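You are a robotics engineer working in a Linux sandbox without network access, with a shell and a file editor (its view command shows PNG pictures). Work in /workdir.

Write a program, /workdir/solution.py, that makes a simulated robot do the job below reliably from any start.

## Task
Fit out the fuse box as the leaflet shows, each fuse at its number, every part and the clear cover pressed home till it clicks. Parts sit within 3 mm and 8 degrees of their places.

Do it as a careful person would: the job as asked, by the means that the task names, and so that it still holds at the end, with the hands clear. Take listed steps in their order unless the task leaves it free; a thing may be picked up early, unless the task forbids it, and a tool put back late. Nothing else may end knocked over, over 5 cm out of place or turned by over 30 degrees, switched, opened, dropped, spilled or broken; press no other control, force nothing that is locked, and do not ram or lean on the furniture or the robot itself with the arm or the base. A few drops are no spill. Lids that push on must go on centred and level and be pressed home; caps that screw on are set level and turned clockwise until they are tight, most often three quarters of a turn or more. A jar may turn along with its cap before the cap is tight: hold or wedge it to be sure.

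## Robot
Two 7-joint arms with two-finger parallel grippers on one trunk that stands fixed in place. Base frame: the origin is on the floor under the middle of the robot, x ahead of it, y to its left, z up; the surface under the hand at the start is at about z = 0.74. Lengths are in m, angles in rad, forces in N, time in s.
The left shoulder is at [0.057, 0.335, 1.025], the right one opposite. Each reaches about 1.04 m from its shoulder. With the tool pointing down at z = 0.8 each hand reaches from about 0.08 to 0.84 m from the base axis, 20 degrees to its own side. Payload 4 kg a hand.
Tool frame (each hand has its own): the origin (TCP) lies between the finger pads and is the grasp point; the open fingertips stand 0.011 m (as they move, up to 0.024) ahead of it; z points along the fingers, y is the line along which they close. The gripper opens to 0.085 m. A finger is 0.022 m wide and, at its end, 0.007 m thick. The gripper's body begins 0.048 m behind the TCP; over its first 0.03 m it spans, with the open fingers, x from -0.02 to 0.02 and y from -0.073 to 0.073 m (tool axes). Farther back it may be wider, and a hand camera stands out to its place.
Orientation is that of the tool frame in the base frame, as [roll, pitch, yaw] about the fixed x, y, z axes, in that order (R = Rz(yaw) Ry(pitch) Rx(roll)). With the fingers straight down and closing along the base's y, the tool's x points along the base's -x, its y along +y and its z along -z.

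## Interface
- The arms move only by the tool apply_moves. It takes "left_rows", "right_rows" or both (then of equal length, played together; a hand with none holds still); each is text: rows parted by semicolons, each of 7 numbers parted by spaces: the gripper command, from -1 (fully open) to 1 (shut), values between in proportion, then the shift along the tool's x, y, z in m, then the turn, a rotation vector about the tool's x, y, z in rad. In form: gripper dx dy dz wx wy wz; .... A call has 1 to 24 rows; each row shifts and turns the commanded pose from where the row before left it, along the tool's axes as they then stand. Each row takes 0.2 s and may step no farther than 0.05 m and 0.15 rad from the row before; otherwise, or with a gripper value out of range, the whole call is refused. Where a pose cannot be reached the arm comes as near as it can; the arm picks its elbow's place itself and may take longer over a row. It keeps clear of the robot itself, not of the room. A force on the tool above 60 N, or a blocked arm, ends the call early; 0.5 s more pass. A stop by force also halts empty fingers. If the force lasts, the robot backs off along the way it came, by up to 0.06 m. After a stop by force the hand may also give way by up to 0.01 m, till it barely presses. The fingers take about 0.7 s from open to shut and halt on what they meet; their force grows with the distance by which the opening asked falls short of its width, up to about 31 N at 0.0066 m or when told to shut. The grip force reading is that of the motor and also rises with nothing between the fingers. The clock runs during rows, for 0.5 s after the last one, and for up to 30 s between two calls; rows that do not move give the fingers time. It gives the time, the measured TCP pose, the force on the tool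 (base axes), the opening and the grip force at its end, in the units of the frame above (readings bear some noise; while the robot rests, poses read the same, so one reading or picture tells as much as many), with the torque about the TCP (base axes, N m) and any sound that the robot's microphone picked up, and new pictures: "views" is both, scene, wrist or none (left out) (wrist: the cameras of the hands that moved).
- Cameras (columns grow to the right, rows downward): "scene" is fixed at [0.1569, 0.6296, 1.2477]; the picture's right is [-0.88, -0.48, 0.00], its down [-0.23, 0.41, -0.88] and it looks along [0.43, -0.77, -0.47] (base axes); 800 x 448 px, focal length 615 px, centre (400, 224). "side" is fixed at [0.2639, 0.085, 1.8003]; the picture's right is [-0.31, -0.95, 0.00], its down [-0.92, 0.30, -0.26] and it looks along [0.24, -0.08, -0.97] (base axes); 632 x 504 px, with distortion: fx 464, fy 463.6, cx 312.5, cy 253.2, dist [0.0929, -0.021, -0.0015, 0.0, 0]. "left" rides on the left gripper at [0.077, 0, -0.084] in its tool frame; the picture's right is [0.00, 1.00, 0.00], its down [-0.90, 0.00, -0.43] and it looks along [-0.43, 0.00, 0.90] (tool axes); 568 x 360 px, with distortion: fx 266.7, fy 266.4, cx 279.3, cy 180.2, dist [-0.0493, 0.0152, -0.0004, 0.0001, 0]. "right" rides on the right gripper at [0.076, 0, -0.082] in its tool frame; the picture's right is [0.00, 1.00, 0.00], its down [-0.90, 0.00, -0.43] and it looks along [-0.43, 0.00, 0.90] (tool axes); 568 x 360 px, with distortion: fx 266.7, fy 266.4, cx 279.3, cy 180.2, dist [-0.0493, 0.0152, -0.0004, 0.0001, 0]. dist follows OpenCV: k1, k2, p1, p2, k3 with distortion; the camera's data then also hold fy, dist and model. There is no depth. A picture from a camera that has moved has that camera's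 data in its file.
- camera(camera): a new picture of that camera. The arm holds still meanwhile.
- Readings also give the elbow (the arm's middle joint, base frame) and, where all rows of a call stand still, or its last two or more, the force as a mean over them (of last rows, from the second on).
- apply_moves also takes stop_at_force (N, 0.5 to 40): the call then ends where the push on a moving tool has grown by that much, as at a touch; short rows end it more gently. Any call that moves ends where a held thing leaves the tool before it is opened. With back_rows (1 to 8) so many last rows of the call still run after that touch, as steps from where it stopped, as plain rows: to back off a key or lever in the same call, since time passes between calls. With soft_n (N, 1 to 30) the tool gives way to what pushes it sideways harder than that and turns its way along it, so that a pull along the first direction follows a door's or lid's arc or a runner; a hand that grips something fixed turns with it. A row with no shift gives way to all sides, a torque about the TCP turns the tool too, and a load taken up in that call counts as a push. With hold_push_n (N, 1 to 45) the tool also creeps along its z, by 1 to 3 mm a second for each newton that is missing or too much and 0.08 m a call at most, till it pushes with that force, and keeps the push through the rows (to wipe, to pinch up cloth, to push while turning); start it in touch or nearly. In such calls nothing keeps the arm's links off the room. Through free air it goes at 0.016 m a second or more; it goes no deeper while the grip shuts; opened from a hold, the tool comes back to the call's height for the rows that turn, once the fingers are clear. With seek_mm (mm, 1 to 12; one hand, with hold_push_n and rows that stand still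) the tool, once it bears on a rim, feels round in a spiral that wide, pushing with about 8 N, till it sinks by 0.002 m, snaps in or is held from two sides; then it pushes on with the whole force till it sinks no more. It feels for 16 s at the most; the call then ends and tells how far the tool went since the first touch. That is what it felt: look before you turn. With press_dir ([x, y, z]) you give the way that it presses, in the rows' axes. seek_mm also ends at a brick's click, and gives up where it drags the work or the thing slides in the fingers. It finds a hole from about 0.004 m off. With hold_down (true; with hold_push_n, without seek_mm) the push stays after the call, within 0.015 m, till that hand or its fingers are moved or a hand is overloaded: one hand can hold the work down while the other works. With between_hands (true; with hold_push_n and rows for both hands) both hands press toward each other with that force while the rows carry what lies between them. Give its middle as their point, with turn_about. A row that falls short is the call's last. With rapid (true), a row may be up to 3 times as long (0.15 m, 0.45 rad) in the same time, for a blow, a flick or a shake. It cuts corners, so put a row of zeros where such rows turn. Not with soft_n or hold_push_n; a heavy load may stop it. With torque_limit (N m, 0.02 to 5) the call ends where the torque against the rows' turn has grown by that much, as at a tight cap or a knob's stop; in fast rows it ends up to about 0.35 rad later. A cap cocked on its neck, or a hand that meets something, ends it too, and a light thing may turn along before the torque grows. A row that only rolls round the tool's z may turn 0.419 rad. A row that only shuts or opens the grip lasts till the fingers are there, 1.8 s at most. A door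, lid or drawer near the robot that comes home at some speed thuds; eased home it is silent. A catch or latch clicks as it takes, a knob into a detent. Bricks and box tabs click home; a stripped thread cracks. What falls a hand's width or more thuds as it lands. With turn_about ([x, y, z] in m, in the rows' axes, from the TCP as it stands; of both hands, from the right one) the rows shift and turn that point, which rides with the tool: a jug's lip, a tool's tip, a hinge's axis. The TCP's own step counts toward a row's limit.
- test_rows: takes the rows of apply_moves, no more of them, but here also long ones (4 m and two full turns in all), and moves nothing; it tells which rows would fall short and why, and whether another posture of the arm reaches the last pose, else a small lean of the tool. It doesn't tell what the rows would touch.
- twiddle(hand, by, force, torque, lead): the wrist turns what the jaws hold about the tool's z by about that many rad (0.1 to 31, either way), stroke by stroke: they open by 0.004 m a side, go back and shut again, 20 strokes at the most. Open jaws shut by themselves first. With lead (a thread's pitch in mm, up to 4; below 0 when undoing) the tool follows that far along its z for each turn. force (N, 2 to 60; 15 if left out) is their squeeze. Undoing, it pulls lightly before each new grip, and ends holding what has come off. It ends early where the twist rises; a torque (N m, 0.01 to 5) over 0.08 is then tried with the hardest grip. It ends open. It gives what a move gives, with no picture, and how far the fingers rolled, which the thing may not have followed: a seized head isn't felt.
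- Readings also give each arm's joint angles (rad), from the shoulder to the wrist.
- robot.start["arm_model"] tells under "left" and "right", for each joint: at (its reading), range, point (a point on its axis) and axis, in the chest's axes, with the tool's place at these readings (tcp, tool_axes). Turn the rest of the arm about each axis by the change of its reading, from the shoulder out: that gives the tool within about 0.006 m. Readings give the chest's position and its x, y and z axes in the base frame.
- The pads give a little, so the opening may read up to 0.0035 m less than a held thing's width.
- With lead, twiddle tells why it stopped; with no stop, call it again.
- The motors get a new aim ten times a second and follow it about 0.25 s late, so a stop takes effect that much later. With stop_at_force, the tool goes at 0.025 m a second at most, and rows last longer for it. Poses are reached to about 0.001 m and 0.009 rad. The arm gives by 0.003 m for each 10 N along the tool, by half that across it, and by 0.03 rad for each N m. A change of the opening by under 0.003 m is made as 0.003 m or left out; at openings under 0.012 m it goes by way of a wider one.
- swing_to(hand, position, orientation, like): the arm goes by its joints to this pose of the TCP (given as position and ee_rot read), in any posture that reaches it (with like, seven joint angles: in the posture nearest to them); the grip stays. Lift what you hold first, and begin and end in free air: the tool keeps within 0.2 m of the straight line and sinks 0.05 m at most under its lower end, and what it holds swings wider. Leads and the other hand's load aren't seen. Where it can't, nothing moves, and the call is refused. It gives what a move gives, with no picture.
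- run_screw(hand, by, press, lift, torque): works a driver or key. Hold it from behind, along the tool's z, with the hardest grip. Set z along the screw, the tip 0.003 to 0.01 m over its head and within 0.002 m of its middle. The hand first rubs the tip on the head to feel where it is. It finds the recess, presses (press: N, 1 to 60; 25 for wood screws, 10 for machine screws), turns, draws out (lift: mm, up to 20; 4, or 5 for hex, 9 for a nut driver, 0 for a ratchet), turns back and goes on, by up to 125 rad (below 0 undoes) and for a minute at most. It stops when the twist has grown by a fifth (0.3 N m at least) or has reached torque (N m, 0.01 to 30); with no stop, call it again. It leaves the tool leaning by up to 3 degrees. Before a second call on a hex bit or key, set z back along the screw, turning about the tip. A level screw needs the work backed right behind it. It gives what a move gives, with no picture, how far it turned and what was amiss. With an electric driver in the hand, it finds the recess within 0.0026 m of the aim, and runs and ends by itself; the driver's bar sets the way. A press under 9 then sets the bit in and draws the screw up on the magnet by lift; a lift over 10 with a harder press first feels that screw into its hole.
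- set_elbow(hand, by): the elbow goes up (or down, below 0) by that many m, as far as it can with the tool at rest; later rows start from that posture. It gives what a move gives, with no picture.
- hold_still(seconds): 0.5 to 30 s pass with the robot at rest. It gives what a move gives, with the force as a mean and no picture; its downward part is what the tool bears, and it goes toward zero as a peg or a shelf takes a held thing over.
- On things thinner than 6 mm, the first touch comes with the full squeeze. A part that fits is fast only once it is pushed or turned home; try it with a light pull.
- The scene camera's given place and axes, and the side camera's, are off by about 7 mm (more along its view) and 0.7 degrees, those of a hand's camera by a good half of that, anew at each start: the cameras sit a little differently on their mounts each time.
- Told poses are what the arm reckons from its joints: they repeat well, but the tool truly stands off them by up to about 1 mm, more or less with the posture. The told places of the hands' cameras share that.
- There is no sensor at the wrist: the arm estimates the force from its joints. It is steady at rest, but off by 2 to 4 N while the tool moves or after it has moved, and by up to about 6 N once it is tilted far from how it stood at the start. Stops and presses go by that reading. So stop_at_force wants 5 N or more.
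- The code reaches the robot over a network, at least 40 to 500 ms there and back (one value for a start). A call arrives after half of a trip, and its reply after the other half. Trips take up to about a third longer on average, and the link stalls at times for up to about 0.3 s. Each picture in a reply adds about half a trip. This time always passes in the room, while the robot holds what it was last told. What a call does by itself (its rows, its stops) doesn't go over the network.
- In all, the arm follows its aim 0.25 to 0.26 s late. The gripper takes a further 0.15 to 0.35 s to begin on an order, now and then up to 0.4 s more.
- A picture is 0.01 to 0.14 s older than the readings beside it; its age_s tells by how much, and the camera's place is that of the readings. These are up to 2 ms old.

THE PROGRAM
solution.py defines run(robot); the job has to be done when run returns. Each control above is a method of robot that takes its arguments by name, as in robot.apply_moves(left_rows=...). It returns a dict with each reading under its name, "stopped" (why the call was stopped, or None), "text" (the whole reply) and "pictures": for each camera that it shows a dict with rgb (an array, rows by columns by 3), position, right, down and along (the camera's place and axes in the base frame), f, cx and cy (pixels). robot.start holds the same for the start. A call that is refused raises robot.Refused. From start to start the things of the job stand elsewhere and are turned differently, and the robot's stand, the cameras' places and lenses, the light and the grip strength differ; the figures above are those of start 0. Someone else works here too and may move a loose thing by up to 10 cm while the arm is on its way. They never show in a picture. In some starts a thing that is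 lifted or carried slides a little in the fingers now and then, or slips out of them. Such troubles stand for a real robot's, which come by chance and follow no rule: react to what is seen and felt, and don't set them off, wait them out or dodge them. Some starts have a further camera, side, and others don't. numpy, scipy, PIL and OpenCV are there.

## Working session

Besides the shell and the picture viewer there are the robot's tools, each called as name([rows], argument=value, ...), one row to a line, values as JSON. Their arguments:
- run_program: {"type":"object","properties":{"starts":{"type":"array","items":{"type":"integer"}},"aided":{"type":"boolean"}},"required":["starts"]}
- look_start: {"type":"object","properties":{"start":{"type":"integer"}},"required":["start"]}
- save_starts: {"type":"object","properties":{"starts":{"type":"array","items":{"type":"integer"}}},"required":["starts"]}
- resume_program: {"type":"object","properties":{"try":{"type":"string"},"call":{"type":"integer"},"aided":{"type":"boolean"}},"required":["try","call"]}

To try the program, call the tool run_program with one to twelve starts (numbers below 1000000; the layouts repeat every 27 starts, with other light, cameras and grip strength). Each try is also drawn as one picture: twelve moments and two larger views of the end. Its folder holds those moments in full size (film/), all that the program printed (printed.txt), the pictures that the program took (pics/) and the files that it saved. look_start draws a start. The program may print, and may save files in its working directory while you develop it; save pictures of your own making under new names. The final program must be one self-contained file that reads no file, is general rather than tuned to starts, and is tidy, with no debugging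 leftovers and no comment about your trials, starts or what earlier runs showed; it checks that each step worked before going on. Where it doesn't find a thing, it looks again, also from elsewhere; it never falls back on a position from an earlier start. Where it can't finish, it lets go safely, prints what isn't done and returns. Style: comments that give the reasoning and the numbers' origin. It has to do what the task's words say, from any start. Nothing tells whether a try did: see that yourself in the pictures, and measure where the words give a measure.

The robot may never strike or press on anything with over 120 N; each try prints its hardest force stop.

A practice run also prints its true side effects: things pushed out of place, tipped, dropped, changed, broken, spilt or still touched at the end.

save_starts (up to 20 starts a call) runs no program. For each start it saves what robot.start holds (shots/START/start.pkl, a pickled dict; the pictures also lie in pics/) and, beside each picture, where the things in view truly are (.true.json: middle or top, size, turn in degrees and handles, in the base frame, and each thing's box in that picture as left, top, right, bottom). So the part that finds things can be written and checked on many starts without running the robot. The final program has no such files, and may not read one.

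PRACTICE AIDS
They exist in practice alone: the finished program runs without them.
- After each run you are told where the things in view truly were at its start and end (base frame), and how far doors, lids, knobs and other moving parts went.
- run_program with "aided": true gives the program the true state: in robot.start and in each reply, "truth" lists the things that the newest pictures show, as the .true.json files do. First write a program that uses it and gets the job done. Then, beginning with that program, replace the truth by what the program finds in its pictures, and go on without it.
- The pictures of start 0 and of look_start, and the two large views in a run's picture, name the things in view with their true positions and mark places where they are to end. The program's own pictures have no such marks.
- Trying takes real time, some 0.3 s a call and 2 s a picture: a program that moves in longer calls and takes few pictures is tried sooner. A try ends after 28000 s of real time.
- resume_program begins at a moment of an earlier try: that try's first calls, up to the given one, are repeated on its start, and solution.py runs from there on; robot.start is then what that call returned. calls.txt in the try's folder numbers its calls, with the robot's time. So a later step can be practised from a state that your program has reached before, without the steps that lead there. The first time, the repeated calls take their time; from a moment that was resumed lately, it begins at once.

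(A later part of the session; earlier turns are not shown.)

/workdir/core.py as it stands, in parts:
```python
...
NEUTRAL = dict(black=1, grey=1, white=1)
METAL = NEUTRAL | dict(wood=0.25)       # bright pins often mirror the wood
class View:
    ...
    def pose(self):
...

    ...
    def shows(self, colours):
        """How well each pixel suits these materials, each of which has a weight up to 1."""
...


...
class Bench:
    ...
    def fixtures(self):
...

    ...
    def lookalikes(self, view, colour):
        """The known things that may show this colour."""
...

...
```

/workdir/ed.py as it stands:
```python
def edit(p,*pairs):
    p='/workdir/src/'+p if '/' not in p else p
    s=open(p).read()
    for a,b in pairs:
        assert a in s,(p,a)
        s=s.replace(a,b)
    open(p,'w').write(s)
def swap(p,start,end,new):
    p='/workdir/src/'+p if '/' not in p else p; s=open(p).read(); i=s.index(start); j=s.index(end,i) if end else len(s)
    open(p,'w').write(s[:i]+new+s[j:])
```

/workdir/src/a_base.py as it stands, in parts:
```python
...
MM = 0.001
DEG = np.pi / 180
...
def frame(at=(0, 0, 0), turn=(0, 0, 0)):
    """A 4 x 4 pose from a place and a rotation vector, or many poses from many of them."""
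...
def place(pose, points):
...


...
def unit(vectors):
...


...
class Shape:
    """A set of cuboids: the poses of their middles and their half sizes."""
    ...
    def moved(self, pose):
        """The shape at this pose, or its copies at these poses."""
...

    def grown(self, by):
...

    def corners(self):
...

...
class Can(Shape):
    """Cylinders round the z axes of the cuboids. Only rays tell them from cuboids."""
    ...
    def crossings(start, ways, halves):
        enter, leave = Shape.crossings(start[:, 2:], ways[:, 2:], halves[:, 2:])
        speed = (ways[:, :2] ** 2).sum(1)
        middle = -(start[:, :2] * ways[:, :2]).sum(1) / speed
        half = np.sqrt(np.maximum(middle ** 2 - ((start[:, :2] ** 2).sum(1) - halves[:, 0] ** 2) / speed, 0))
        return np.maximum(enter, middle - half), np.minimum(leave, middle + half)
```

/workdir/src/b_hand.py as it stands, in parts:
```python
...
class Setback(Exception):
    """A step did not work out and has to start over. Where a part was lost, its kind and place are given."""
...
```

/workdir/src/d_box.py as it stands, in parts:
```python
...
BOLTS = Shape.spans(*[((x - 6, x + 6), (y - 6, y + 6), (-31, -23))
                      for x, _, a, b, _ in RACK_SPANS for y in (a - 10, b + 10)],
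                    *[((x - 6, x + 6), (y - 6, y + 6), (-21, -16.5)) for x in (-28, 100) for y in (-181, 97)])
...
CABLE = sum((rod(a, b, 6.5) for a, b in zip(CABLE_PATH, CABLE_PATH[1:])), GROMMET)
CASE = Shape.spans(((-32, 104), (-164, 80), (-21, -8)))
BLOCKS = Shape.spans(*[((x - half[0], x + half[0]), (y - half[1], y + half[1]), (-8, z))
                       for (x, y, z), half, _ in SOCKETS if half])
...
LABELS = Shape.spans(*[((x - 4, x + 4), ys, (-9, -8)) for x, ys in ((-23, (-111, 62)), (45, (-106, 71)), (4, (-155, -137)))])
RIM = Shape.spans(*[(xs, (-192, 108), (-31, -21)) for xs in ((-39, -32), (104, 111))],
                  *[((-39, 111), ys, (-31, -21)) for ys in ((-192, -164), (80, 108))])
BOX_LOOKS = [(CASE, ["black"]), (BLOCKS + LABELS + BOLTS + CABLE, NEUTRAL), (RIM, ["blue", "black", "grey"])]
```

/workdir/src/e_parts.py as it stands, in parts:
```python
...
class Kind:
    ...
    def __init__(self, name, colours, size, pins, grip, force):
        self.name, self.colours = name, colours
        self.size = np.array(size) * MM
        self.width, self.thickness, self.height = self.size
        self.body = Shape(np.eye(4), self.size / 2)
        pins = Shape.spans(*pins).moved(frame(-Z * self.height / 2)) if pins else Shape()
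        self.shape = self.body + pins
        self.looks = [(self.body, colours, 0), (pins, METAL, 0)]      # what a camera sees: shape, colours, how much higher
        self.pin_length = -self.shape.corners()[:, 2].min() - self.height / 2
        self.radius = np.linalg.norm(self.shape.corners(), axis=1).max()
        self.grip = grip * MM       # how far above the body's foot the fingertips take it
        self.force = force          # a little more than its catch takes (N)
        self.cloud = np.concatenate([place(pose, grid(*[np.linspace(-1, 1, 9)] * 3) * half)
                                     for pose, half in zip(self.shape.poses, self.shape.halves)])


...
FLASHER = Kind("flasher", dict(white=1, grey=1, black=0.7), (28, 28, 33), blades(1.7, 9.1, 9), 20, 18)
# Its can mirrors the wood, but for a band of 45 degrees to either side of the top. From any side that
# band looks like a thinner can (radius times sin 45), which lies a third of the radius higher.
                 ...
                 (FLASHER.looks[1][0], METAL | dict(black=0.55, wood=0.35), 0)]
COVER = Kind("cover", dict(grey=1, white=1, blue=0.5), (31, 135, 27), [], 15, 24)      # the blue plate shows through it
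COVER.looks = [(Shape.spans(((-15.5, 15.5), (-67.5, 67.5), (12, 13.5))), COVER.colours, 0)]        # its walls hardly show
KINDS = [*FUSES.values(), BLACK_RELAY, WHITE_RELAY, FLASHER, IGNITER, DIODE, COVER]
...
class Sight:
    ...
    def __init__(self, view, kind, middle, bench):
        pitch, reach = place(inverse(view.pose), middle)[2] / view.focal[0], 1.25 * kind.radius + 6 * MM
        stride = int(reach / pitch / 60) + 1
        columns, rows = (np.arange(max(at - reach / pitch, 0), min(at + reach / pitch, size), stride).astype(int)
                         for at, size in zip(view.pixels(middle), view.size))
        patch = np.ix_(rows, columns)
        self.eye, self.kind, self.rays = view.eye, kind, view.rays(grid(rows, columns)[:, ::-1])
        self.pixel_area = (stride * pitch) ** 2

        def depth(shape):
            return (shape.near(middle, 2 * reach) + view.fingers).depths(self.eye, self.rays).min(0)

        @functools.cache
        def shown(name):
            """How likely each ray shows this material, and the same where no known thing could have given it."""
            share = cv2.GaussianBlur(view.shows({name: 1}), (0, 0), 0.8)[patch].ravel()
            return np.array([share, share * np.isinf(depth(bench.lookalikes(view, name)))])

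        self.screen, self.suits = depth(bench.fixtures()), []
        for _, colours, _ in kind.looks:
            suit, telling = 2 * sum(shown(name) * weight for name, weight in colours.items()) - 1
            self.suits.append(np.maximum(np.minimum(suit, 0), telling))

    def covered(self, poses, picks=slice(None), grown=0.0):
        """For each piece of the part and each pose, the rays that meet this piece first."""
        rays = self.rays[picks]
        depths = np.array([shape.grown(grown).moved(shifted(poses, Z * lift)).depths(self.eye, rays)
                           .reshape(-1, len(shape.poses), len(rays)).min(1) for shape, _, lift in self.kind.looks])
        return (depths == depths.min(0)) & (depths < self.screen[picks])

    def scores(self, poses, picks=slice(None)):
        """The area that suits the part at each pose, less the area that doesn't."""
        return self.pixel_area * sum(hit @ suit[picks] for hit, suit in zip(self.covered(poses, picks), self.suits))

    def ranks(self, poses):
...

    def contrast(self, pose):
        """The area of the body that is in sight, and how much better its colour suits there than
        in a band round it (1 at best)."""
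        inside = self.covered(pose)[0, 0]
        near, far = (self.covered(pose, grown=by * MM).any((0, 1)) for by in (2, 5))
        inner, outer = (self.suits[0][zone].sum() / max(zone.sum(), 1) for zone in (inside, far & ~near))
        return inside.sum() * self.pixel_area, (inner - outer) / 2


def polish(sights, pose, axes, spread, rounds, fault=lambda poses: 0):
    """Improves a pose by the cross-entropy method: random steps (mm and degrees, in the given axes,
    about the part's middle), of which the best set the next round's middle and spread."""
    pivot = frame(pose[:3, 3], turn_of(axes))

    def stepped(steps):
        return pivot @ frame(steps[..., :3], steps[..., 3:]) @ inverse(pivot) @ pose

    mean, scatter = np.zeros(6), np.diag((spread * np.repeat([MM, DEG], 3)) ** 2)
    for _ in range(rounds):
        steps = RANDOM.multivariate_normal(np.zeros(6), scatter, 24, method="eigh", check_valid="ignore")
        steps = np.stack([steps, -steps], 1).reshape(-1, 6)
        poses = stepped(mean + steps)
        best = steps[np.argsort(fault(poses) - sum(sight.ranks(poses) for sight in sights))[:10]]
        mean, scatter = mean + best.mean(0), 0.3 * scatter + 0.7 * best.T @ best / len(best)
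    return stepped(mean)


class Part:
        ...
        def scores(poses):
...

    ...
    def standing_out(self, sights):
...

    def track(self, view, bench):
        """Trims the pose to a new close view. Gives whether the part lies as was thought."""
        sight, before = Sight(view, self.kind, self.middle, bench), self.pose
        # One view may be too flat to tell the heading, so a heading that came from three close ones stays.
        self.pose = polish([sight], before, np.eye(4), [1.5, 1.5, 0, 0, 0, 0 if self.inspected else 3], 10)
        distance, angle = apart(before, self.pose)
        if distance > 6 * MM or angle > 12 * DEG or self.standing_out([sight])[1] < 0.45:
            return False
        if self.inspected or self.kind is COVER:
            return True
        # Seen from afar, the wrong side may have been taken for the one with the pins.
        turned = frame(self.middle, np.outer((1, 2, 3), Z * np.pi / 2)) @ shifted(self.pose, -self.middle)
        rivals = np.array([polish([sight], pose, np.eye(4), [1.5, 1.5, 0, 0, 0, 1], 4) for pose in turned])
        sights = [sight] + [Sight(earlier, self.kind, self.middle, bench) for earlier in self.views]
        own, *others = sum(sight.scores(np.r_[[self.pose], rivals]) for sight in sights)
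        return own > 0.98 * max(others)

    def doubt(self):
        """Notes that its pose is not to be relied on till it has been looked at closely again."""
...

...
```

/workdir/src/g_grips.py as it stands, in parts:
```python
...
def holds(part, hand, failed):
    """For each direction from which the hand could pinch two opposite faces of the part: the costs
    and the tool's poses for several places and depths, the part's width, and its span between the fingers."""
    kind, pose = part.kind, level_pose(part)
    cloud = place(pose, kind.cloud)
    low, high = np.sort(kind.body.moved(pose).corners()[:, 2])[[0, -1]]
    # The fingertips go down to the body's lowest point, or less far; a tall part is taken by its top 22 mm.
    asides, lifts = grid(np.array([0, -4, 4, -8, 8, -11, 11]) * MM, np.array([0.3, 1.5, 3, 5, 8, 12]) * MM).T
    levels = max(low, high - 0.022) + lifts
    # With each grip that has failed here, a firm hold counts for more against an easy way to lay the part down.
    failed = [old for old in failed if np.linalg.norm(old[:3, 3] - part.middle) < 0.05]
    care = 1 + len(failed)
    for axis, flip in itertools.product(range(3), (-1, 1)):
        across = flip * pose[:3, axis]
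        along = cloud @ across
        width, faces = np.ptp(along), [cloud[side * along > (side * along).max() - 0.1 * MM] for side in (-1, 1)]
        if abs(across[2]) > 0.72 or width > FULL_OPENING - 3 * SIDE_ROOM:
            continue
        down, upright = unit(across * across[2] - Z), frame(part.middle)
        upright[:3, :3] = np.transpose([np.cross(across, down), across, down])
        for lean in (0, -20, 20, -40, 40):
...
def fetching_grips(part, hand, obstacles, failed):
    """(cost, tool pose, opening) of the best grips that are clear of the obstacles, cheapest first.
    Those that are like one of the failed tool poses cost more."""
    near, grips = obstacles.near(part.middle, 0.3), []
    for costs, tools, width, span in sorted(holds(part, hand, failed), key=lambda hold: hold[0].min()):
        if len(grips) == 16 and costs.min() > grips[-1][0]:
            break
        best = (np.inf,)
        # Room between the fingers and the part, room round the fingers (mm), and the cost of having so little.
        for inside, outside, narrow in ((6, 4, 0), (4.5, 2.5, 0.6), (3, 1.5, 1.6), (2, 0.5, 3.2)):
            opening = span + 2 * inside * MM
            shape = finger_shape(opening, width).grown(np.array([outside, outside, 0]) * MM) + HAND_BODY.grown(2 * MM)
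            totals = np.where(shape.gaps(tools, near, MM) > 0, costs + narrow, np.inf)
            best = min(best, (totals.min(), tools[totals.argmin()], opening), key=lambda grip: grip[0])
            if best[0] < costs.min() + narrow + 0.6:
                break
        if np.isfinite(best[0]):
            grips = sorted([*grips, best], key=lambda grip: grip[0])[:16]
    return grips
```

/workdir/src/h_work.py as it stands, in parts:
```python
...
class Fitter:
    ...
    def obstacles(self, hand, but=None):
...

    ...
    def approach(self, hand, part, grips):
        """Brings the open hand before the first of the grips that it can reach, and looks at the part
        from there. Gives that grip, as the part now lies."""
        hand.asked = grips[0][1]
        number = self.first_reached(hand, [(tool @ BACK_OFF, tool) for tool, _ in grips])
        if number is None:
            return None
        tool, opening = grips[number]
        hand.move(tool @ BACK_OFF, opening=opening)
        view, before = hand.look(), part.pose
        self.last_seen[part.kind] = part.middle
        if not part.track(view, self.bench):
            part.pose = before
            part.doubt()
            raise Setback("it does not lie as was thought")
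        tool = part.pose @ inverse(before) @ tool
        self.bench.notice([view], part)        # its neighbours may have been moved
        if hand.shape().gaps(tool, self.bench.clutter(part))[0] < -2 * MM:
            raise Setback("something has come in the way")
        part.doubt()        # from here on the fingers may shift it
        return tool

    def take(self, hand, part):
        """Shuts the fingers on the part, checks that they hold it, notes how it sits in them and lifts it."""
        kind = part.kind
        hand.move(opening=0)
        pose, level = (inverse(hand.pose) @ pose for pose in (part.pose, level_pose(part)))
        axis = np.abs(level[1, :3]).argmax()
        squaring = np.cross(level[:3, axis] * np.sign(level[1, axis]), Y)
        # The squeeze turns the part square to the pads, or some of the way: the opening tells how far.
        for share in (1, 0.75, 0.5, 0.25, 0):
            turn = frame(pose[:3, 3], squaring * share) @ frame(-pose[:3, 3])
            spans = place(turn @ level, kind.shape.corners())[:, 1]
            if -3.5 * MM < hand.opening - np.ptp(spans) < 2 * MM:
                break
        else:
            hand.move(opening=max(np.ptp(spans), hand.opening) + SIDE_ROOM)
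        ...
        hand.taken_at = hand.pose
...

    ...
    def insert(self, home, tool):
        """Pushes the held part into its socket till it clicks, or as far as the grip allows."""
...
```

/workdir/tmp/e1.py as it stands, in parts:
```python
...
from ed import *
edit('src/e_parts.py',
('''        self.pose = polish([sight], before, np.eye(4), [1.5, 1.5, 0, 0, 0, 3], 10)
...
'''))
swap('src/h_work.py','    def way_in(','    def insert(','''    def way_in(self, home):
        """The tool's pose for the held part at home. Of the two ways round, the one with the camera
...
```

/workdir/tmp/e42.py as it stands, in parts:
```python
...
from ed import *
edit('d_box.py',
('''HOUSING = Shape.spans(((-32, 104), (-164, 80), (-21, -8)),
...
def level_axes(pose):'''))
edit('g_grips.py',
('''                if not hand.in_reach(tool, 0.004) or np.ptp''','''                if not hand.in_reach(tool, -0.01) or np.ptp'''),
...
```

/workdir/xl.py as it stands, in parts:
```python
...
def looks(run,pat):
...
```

View /workdir/tmp/a.png

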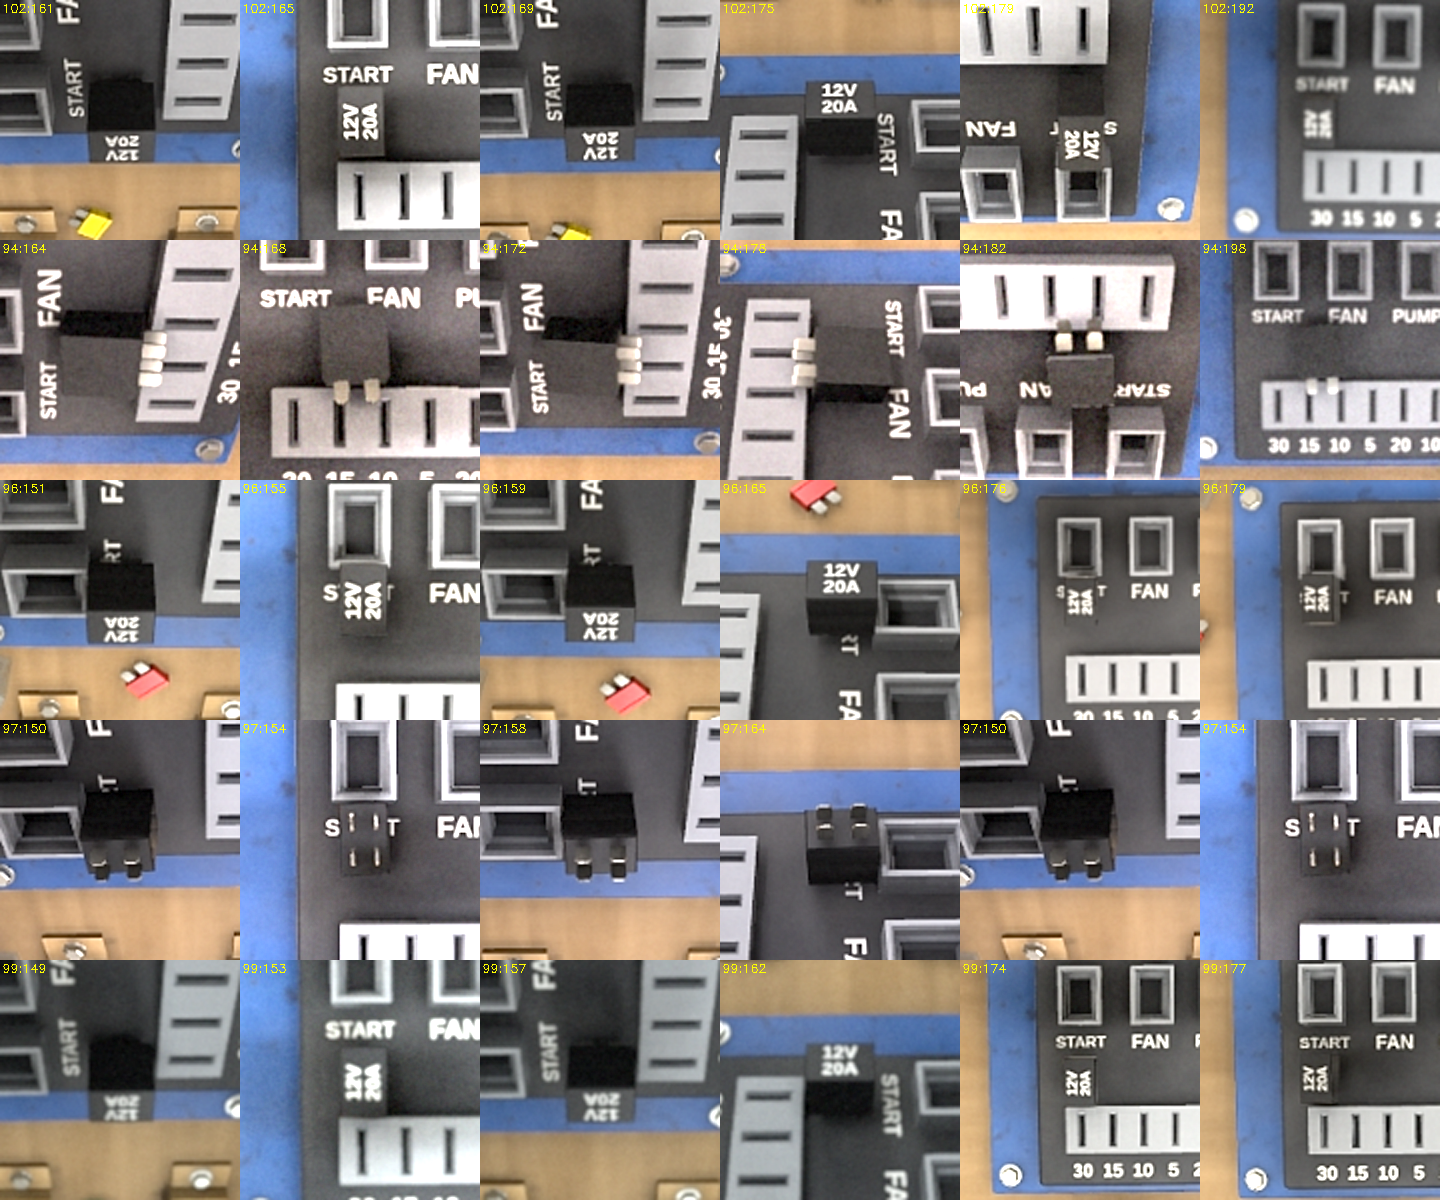

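```bash
cd /workdir; cp -r src old/src_037; cat > tmp/e2.py <<'E'
import sys; sys.path.insert(0,'/workdir')
from ed import *
edit('a_base.py',('''        return np.maximum(enter, middle - half), np.minimum(leave, middle + half)
''','''        return np.maximum(enter, middle - half), np.minimum(leave, middle + half)


class Mirror(Can):
    """Shiny cylinders, of which only those places count that throw a ray back upward."""

    def depths(self, eye, rays):
        depths = super().depths(eye, rays)
        cans, hits = np.nonzero(np.isfinite(depths))
        ways, axes = rays[hits], self.poses[cans, :3, 2]
        spots = eye + ways * depths[cans, hits, None] - self.poses[cans, :3, 3]
        normals = unit(spots - axes * (spots * axes).sum(1, keepdims=True))
        downward = ways[:, 2] < 2 * normals[:, 2] * (ways * normals).sum(1)
        depths[cans[downward], hits[downward]] = np.inf
        return depths
'''))
edit('d_box.py',('''BOX_LOOKS = [(CASE, ["black"]), (BLOCKS + LABELS + BOLTS + CABLE, NEUTRAL), (RIM, ["blue", "black", "grey"])]''',
'''BOX_LOOKS = [(CASE, ["black"]), (BLOCKS + BOLTS + CABLE, NEUTRAL), (RIM, ["blue", "black", "grey"])]'''))
edit('e_parts.py',
('''        self.looks = [(self.body, colours, 0), (pins, METAL, 0)]      # what a camera sees: shape, colours, how much higher
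''','''        self.looks = [(self.body, colours), (pins, METAL)]      # the pieces that a camera sees
'''),
('''COVER.colours, 0)]''','''COVER.colours)]'''))
swap('e_parts.py','# Its can mirrors the wood','COVER = Kind','''# Its can shows grey where it mirrors the ceiling, and elsewhere whatever it lies on.
FLASHER.looks = [(Mirror.spans(((-14.1, 14.1), (-14.1, 14.1), (-11.5, 16))), FLASHER.colours),
                 (Can.spans(((-14, 14), (-14, 14), (-11.5, 16.5))), FLASHER.colours | dict(wood=0.5)),
                 (Can.spans(((-14.5, 14.5), (-14.5, 14.5), (-16.5, -11.5))), dict(black=1, grey=0.3)),
                 (FLASHER.looks[1][0], METAL | dict(black=0.55, wood=0.35))]
''')
swap('e_parts.py','        @functools.cache\n','    def scores(self, poses, picks','''        @functools.cache
        def shown(name, fine):
            """How likely each ray shows this material, and the same where no known thing could have given it.
            The lettering on the case may pass for pins, but is too fine to pass for a body."""
            share = cv2.GaussianBlur(view.shows({name: 1}), (0, 0), 0.8)[patch].ravel()
            lettering = LABELS.moved(bench.box) if fine and name in NEUTRAL else Shape()
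            return np.array([share, share * np.isinf(depth(bench.lookalikes(view, name) + lettering))])

        # A ray counts 1 if it tells of the piece, -1 if it shows another colour, -0.3 if it is explained already.
        shares = [sum(shown(name, number > 0) * weight for name, weight in colours.items())
                  for number, (_, colours) in enumerate(kind.looks)]
        self.suits = [0.7 * own + 1.3 * telling - 1 for own, telling in shares]
        self.telling, self.screen = 2 * shares[0][1] - 1, depth(bench.fixtures())

    def covered(self, poses, picks=slice(None), grown=0.0):
        """For each piece of the part and each pose, the rays that meet this piece first."""
        rays = self.rays[picks]
        depths = np.array([shape.grown(grown).moved(poses).depths(self.eye, rays)
                           .reshape(-1, len(shape.poses), len(rays)).min(1) for shape, _ in self.kind.looks])
        return (depths == depths.min(0)) & (depths < self.screen[picks])

''')
swap('e_parts.py','    def contrast(self, pose):','def polish(','''    def contrast(self, pose):
        """The area in sight of those pieces that differ from wood, and how much better their colour
        suits there than in a band round the part (1 at best)."""
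        inside = self.covered(pose)[:, 0] & [["wood" not in colours] for _, colours in self.kind.looks]
        near, far = (self.covered(pose, grown=by * MM).any((0, 1)) for by in (2, 5))
        inner, outer = ((values * zone).sum() / max(zone.sum(), 1)
                        for values, zone in ((self.suits, inside), (self.telling, far & ~near)))
        return inside.sum() * self.pixel_area, (inner - outer) / 2


''')
edit('e_parts.py',('''        if distance > 6 * MM or angle > 12 * DEG or self.standing_out([sight])[1] < 0.45:
            return False
''','''        if distance > 6 * MM or angle > 12 * DEG or self.standing_out([sight])[1] < 0.45:
            # A side that lies in the shade may pass for wood, and so lead the fit astray.
            self.pose = before
            return self.inspected and self.standing_out([sight])[1] > 0.33
'''))
edit('g_grips.py',('''    # The fingertips go down to the body's lowest point, or less far; a tall part is taken by its top 22 mm.
''','''    # The fingertips go down to the body's lowest point, or less far: 22 mm of pad, or two thirds of a tall part.
'''),('max(low, high - 0.022) + lifts','max(low, high - max(0.022, 0.64 * (high - low))) + lifts'),
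('''    # With each grip that has failed here, a firm hold counts for more against an easy way to lay the part down.
    failed = [old for old in failed if np.linalg.norm(old[:3, 3] - part.middle) < 0.05]
    care = 1 + len(failed)
''','''    care = 1 + len(failed)
'''),
('''    Those that are like one of the failed tool poses cost more."""
    near, grips = obstacles.near(part.middle, 0.3), []
''','''    Those that are like one of the failed tool poses cost more, and with each failure here a firm hold
    and room for the fingers count for more against an easy way to lay the part down."""
    near, grips = obstacles.near(part.middle, 0.3), []
    failed = [old for old in failed if np.linalg.norm(old[:3, 3] - part.middle) < 0.05]
'''),
('''            opening = span + 2 * inside * MM
''','''            opening, narrow = span + 2 * inside * MM, narrow * (1 + len(failed) / 2)
'''))
edit('h_work.py',('''        # The squeeze turns the part square to the pads, or some of the way: the opening tells how far.
        for share in (1, 0.75, 0.5, 0.25, 0):
            turn = frame(pose[:3, 3], squaring * share) @ frame(-pose[:3, 3])
            spans = place(turn @ level, kind.shape.corners())[:, 1]
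''','''        # The squeeze turns the part square to the pads, or some of the way: the opening tells how far,
        # and whether a pad has passed over the pins.
        for shape, share in itertools.product((kind.shape, kind.body), (1, 0.75, 0.5, 0.25, 0)):
            turn = frame(pose[:3, 3], squaring * share) @ frame(-pose[:3, 3])
            spans = place(turn @ level, shape.corners())[:, 1]
'''),('''            part.pose = before
            part.doubt()
            raise Setback("it does not lie''','''            part.doubt()
            raise Setback("it does not lie'''))
E
python tmp/e2.py; ./build.sh; export OMP_NUM_THREADS=1 OPENBLAS_NUM_THREADS=1; time python tmp/b2.py 'ON|flasher|white'
```

```text
100:912 green 30  ON  [31. 64.  3.] seen 0.96 | green e[-1 -2 -1] tilt 88/88 yaw -46 q0.90
100:1157 red 10 A  ON  [35. 35.  3.] seen 0.95 | red e[-1 -1  0] tilt 89/88 yaw -23 q0.89
100:1304 orange 5  ON  [-24.   5.  -4.] seen 0.79 | orange e[ 0 -1 -1] tilt 90/88 yaw 90 q0.80
102:1469 blue 15 A ON  [50. 42.  3.] seen 0.86 | blue e[-1  0  1] tilt 172/180 yaw -85 q0.78
102:1749 orange 5  ON  [3. 5. 4.] seen 0.76 | orange e[ 0  0 -1] tilt 90/88 yaw 87 q0.73
81:1534 yellow 20 ON  [ 6. -8.  5.] seen 0.94 | yellow e[ 0  0 -2] tilt 90/88 yaw 88 q0.89
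84:1424 red 10 A  ON  [38. 21.  3.] seen 0.90 | red e[ 0  0 -8] tilt 0/180 yaw 89 q0.92
86:1377 blue 15 A ON  [-6. 42.  5.] seen 0.93 | blue e[ 0  2 -2] tilt 90/88 yaw -89 q0.93
92:1703 orange 5  ON  [-23.  12.  -3.] seen 0.74 | orange e[ 1  0 -2] tilt 90/88 yaw 90 q0.74
96:895 blue 15 A ON  [-7. 45.  8.] seen 0.92 | blue e[1 0 0] tilt 40/37 yaw 83 q0.79
96:959 blue 15 A ON  [ 5. 43.  4.] seen 0.94 | blue e[ 0  0 -1] tilt 90/88 yaw -89 q0.87
96:1251 yellow 20 ON  [41. -1.  3.] seen 0.80 | yellow e[1 0 0] tilt 175/180 yaw -90 q0.86
97:1320 red 10 A  ON   seen 
98:947 red 10 A  ON  [-28.  26.  -4.] seen 0.93 0.93 0.81 | red e[ 0  0 -1] tilt 90/88 yaw 89 q0.97
100:197 black rel ON  [68. 57. 18.] seen -- -- -- | None
102:185 black rel ON  [28. 55. 10.] seen -- -- -- | None
93:170 black rel ON  [68. 56. 18.] seen -- -- -- | flasher e[ -7  -4 -39] tilt 90/0 yaw 1 q0.57
94:187 black rel ON  [23. 34.  4.] seen -- -- -- | None
96:169 black rel ON  [42. 55. 10.] seen -- -- -- | None
97:168 black rel ON  [40. 57.  9.] seen  | None
98:173 black rel ON  [69. 55. 18.] seen -- -- -- | None
99:166 black rel ON  [26. 56. 11.] seen -- -- -- | None
102:357 white rel ON  [68. 21. 18.] seen -- -- --
81:317 white rel ON  [68. 19. 19.] seen -- -- --
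94:329 white rel ON  [-27.  19.  11.] seen -- 0.71 -- | None
94:378 white rel ON  [-27.  19.  11.] seen -- -- -- | None
97:402 white rel off [171.   0. -24.] seen 0.92
98:336 white rel off [-133.  -31.  -15.] seen 0.64 | None
102:851 flasher ON  [ 30. -61.   7.] seen 0.84 0.75 --
81:682 flasher ON  [ 35. -86.  12.] seen 0.72 0.80 --
92:819 flasher off [-157.  -24.  -16.] seen -- -- 0.66 | flasher e[-2  0  0] tilt 84/91 yaw 25 q0.71
84:840 igniter ON  [  84. -145.   20.] seen 0.79 | igniter e[-1  0 -1] tilt 90/90 yaw 44 q0.81
99:727 igniter ON  [  33. -107.   20.] seen 0.85 | igniter e[ 1  1 -1] tilt 40/40 yaw -86 q0.79
84:1084 diode ON  [  20. -111.    0.] seen 0.89 | diode e[-1  0 -1] tilt 100/99 yaw -89 q0.90
86:951 diode ON  [  30. -102.    6.] seen -- -- -- | diode e[-1  1  0] tilt 173/180 yaw -82 q0.57
97:956 diode ON  [  -4. -183.  -14.] seen 0.82 0.85 -- | diode e[ 0 -2  1] tilt 54/90 yaw 60 q0.86
100:1732 cover ON  [0. 1. 8.] seen -- -- --
96:1670 cover ON  [-0.  0.  8.] seen -- -- --
real	2m28.155s
user	4m37.559s
sys	0m3.757s
```

```bash
cd /workdir && ls && wc -l src/*.py && cat build.sh && cat solution.py
```

```text
__pycache__
ba.py
build.sh
core.py
dev.py
ed.py
explib.py
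lg.py
mont.py
old
pics
runs
shots
sm.py
solution.py
src
start0
t1.py
t2.py
t3.py
t4.py
t_cal.py
tmp
tools.py
vis.py
xl.py
   167 src/a_base.py
   304 src/b_hand.py
   218 src/c_see.py
   102 src/d_box.py
   273 src/e_parts.py
   165 src/f_bench.py
   114 src/g_grips.py
   496 src/h_work.py
  1839 total
#!/bin/bash
cd /workdir; cat src/*.py > core.py
import sys; sys.path.insert(0,'/workdir')
import dev
def run(robot): dev.main(robot)
```

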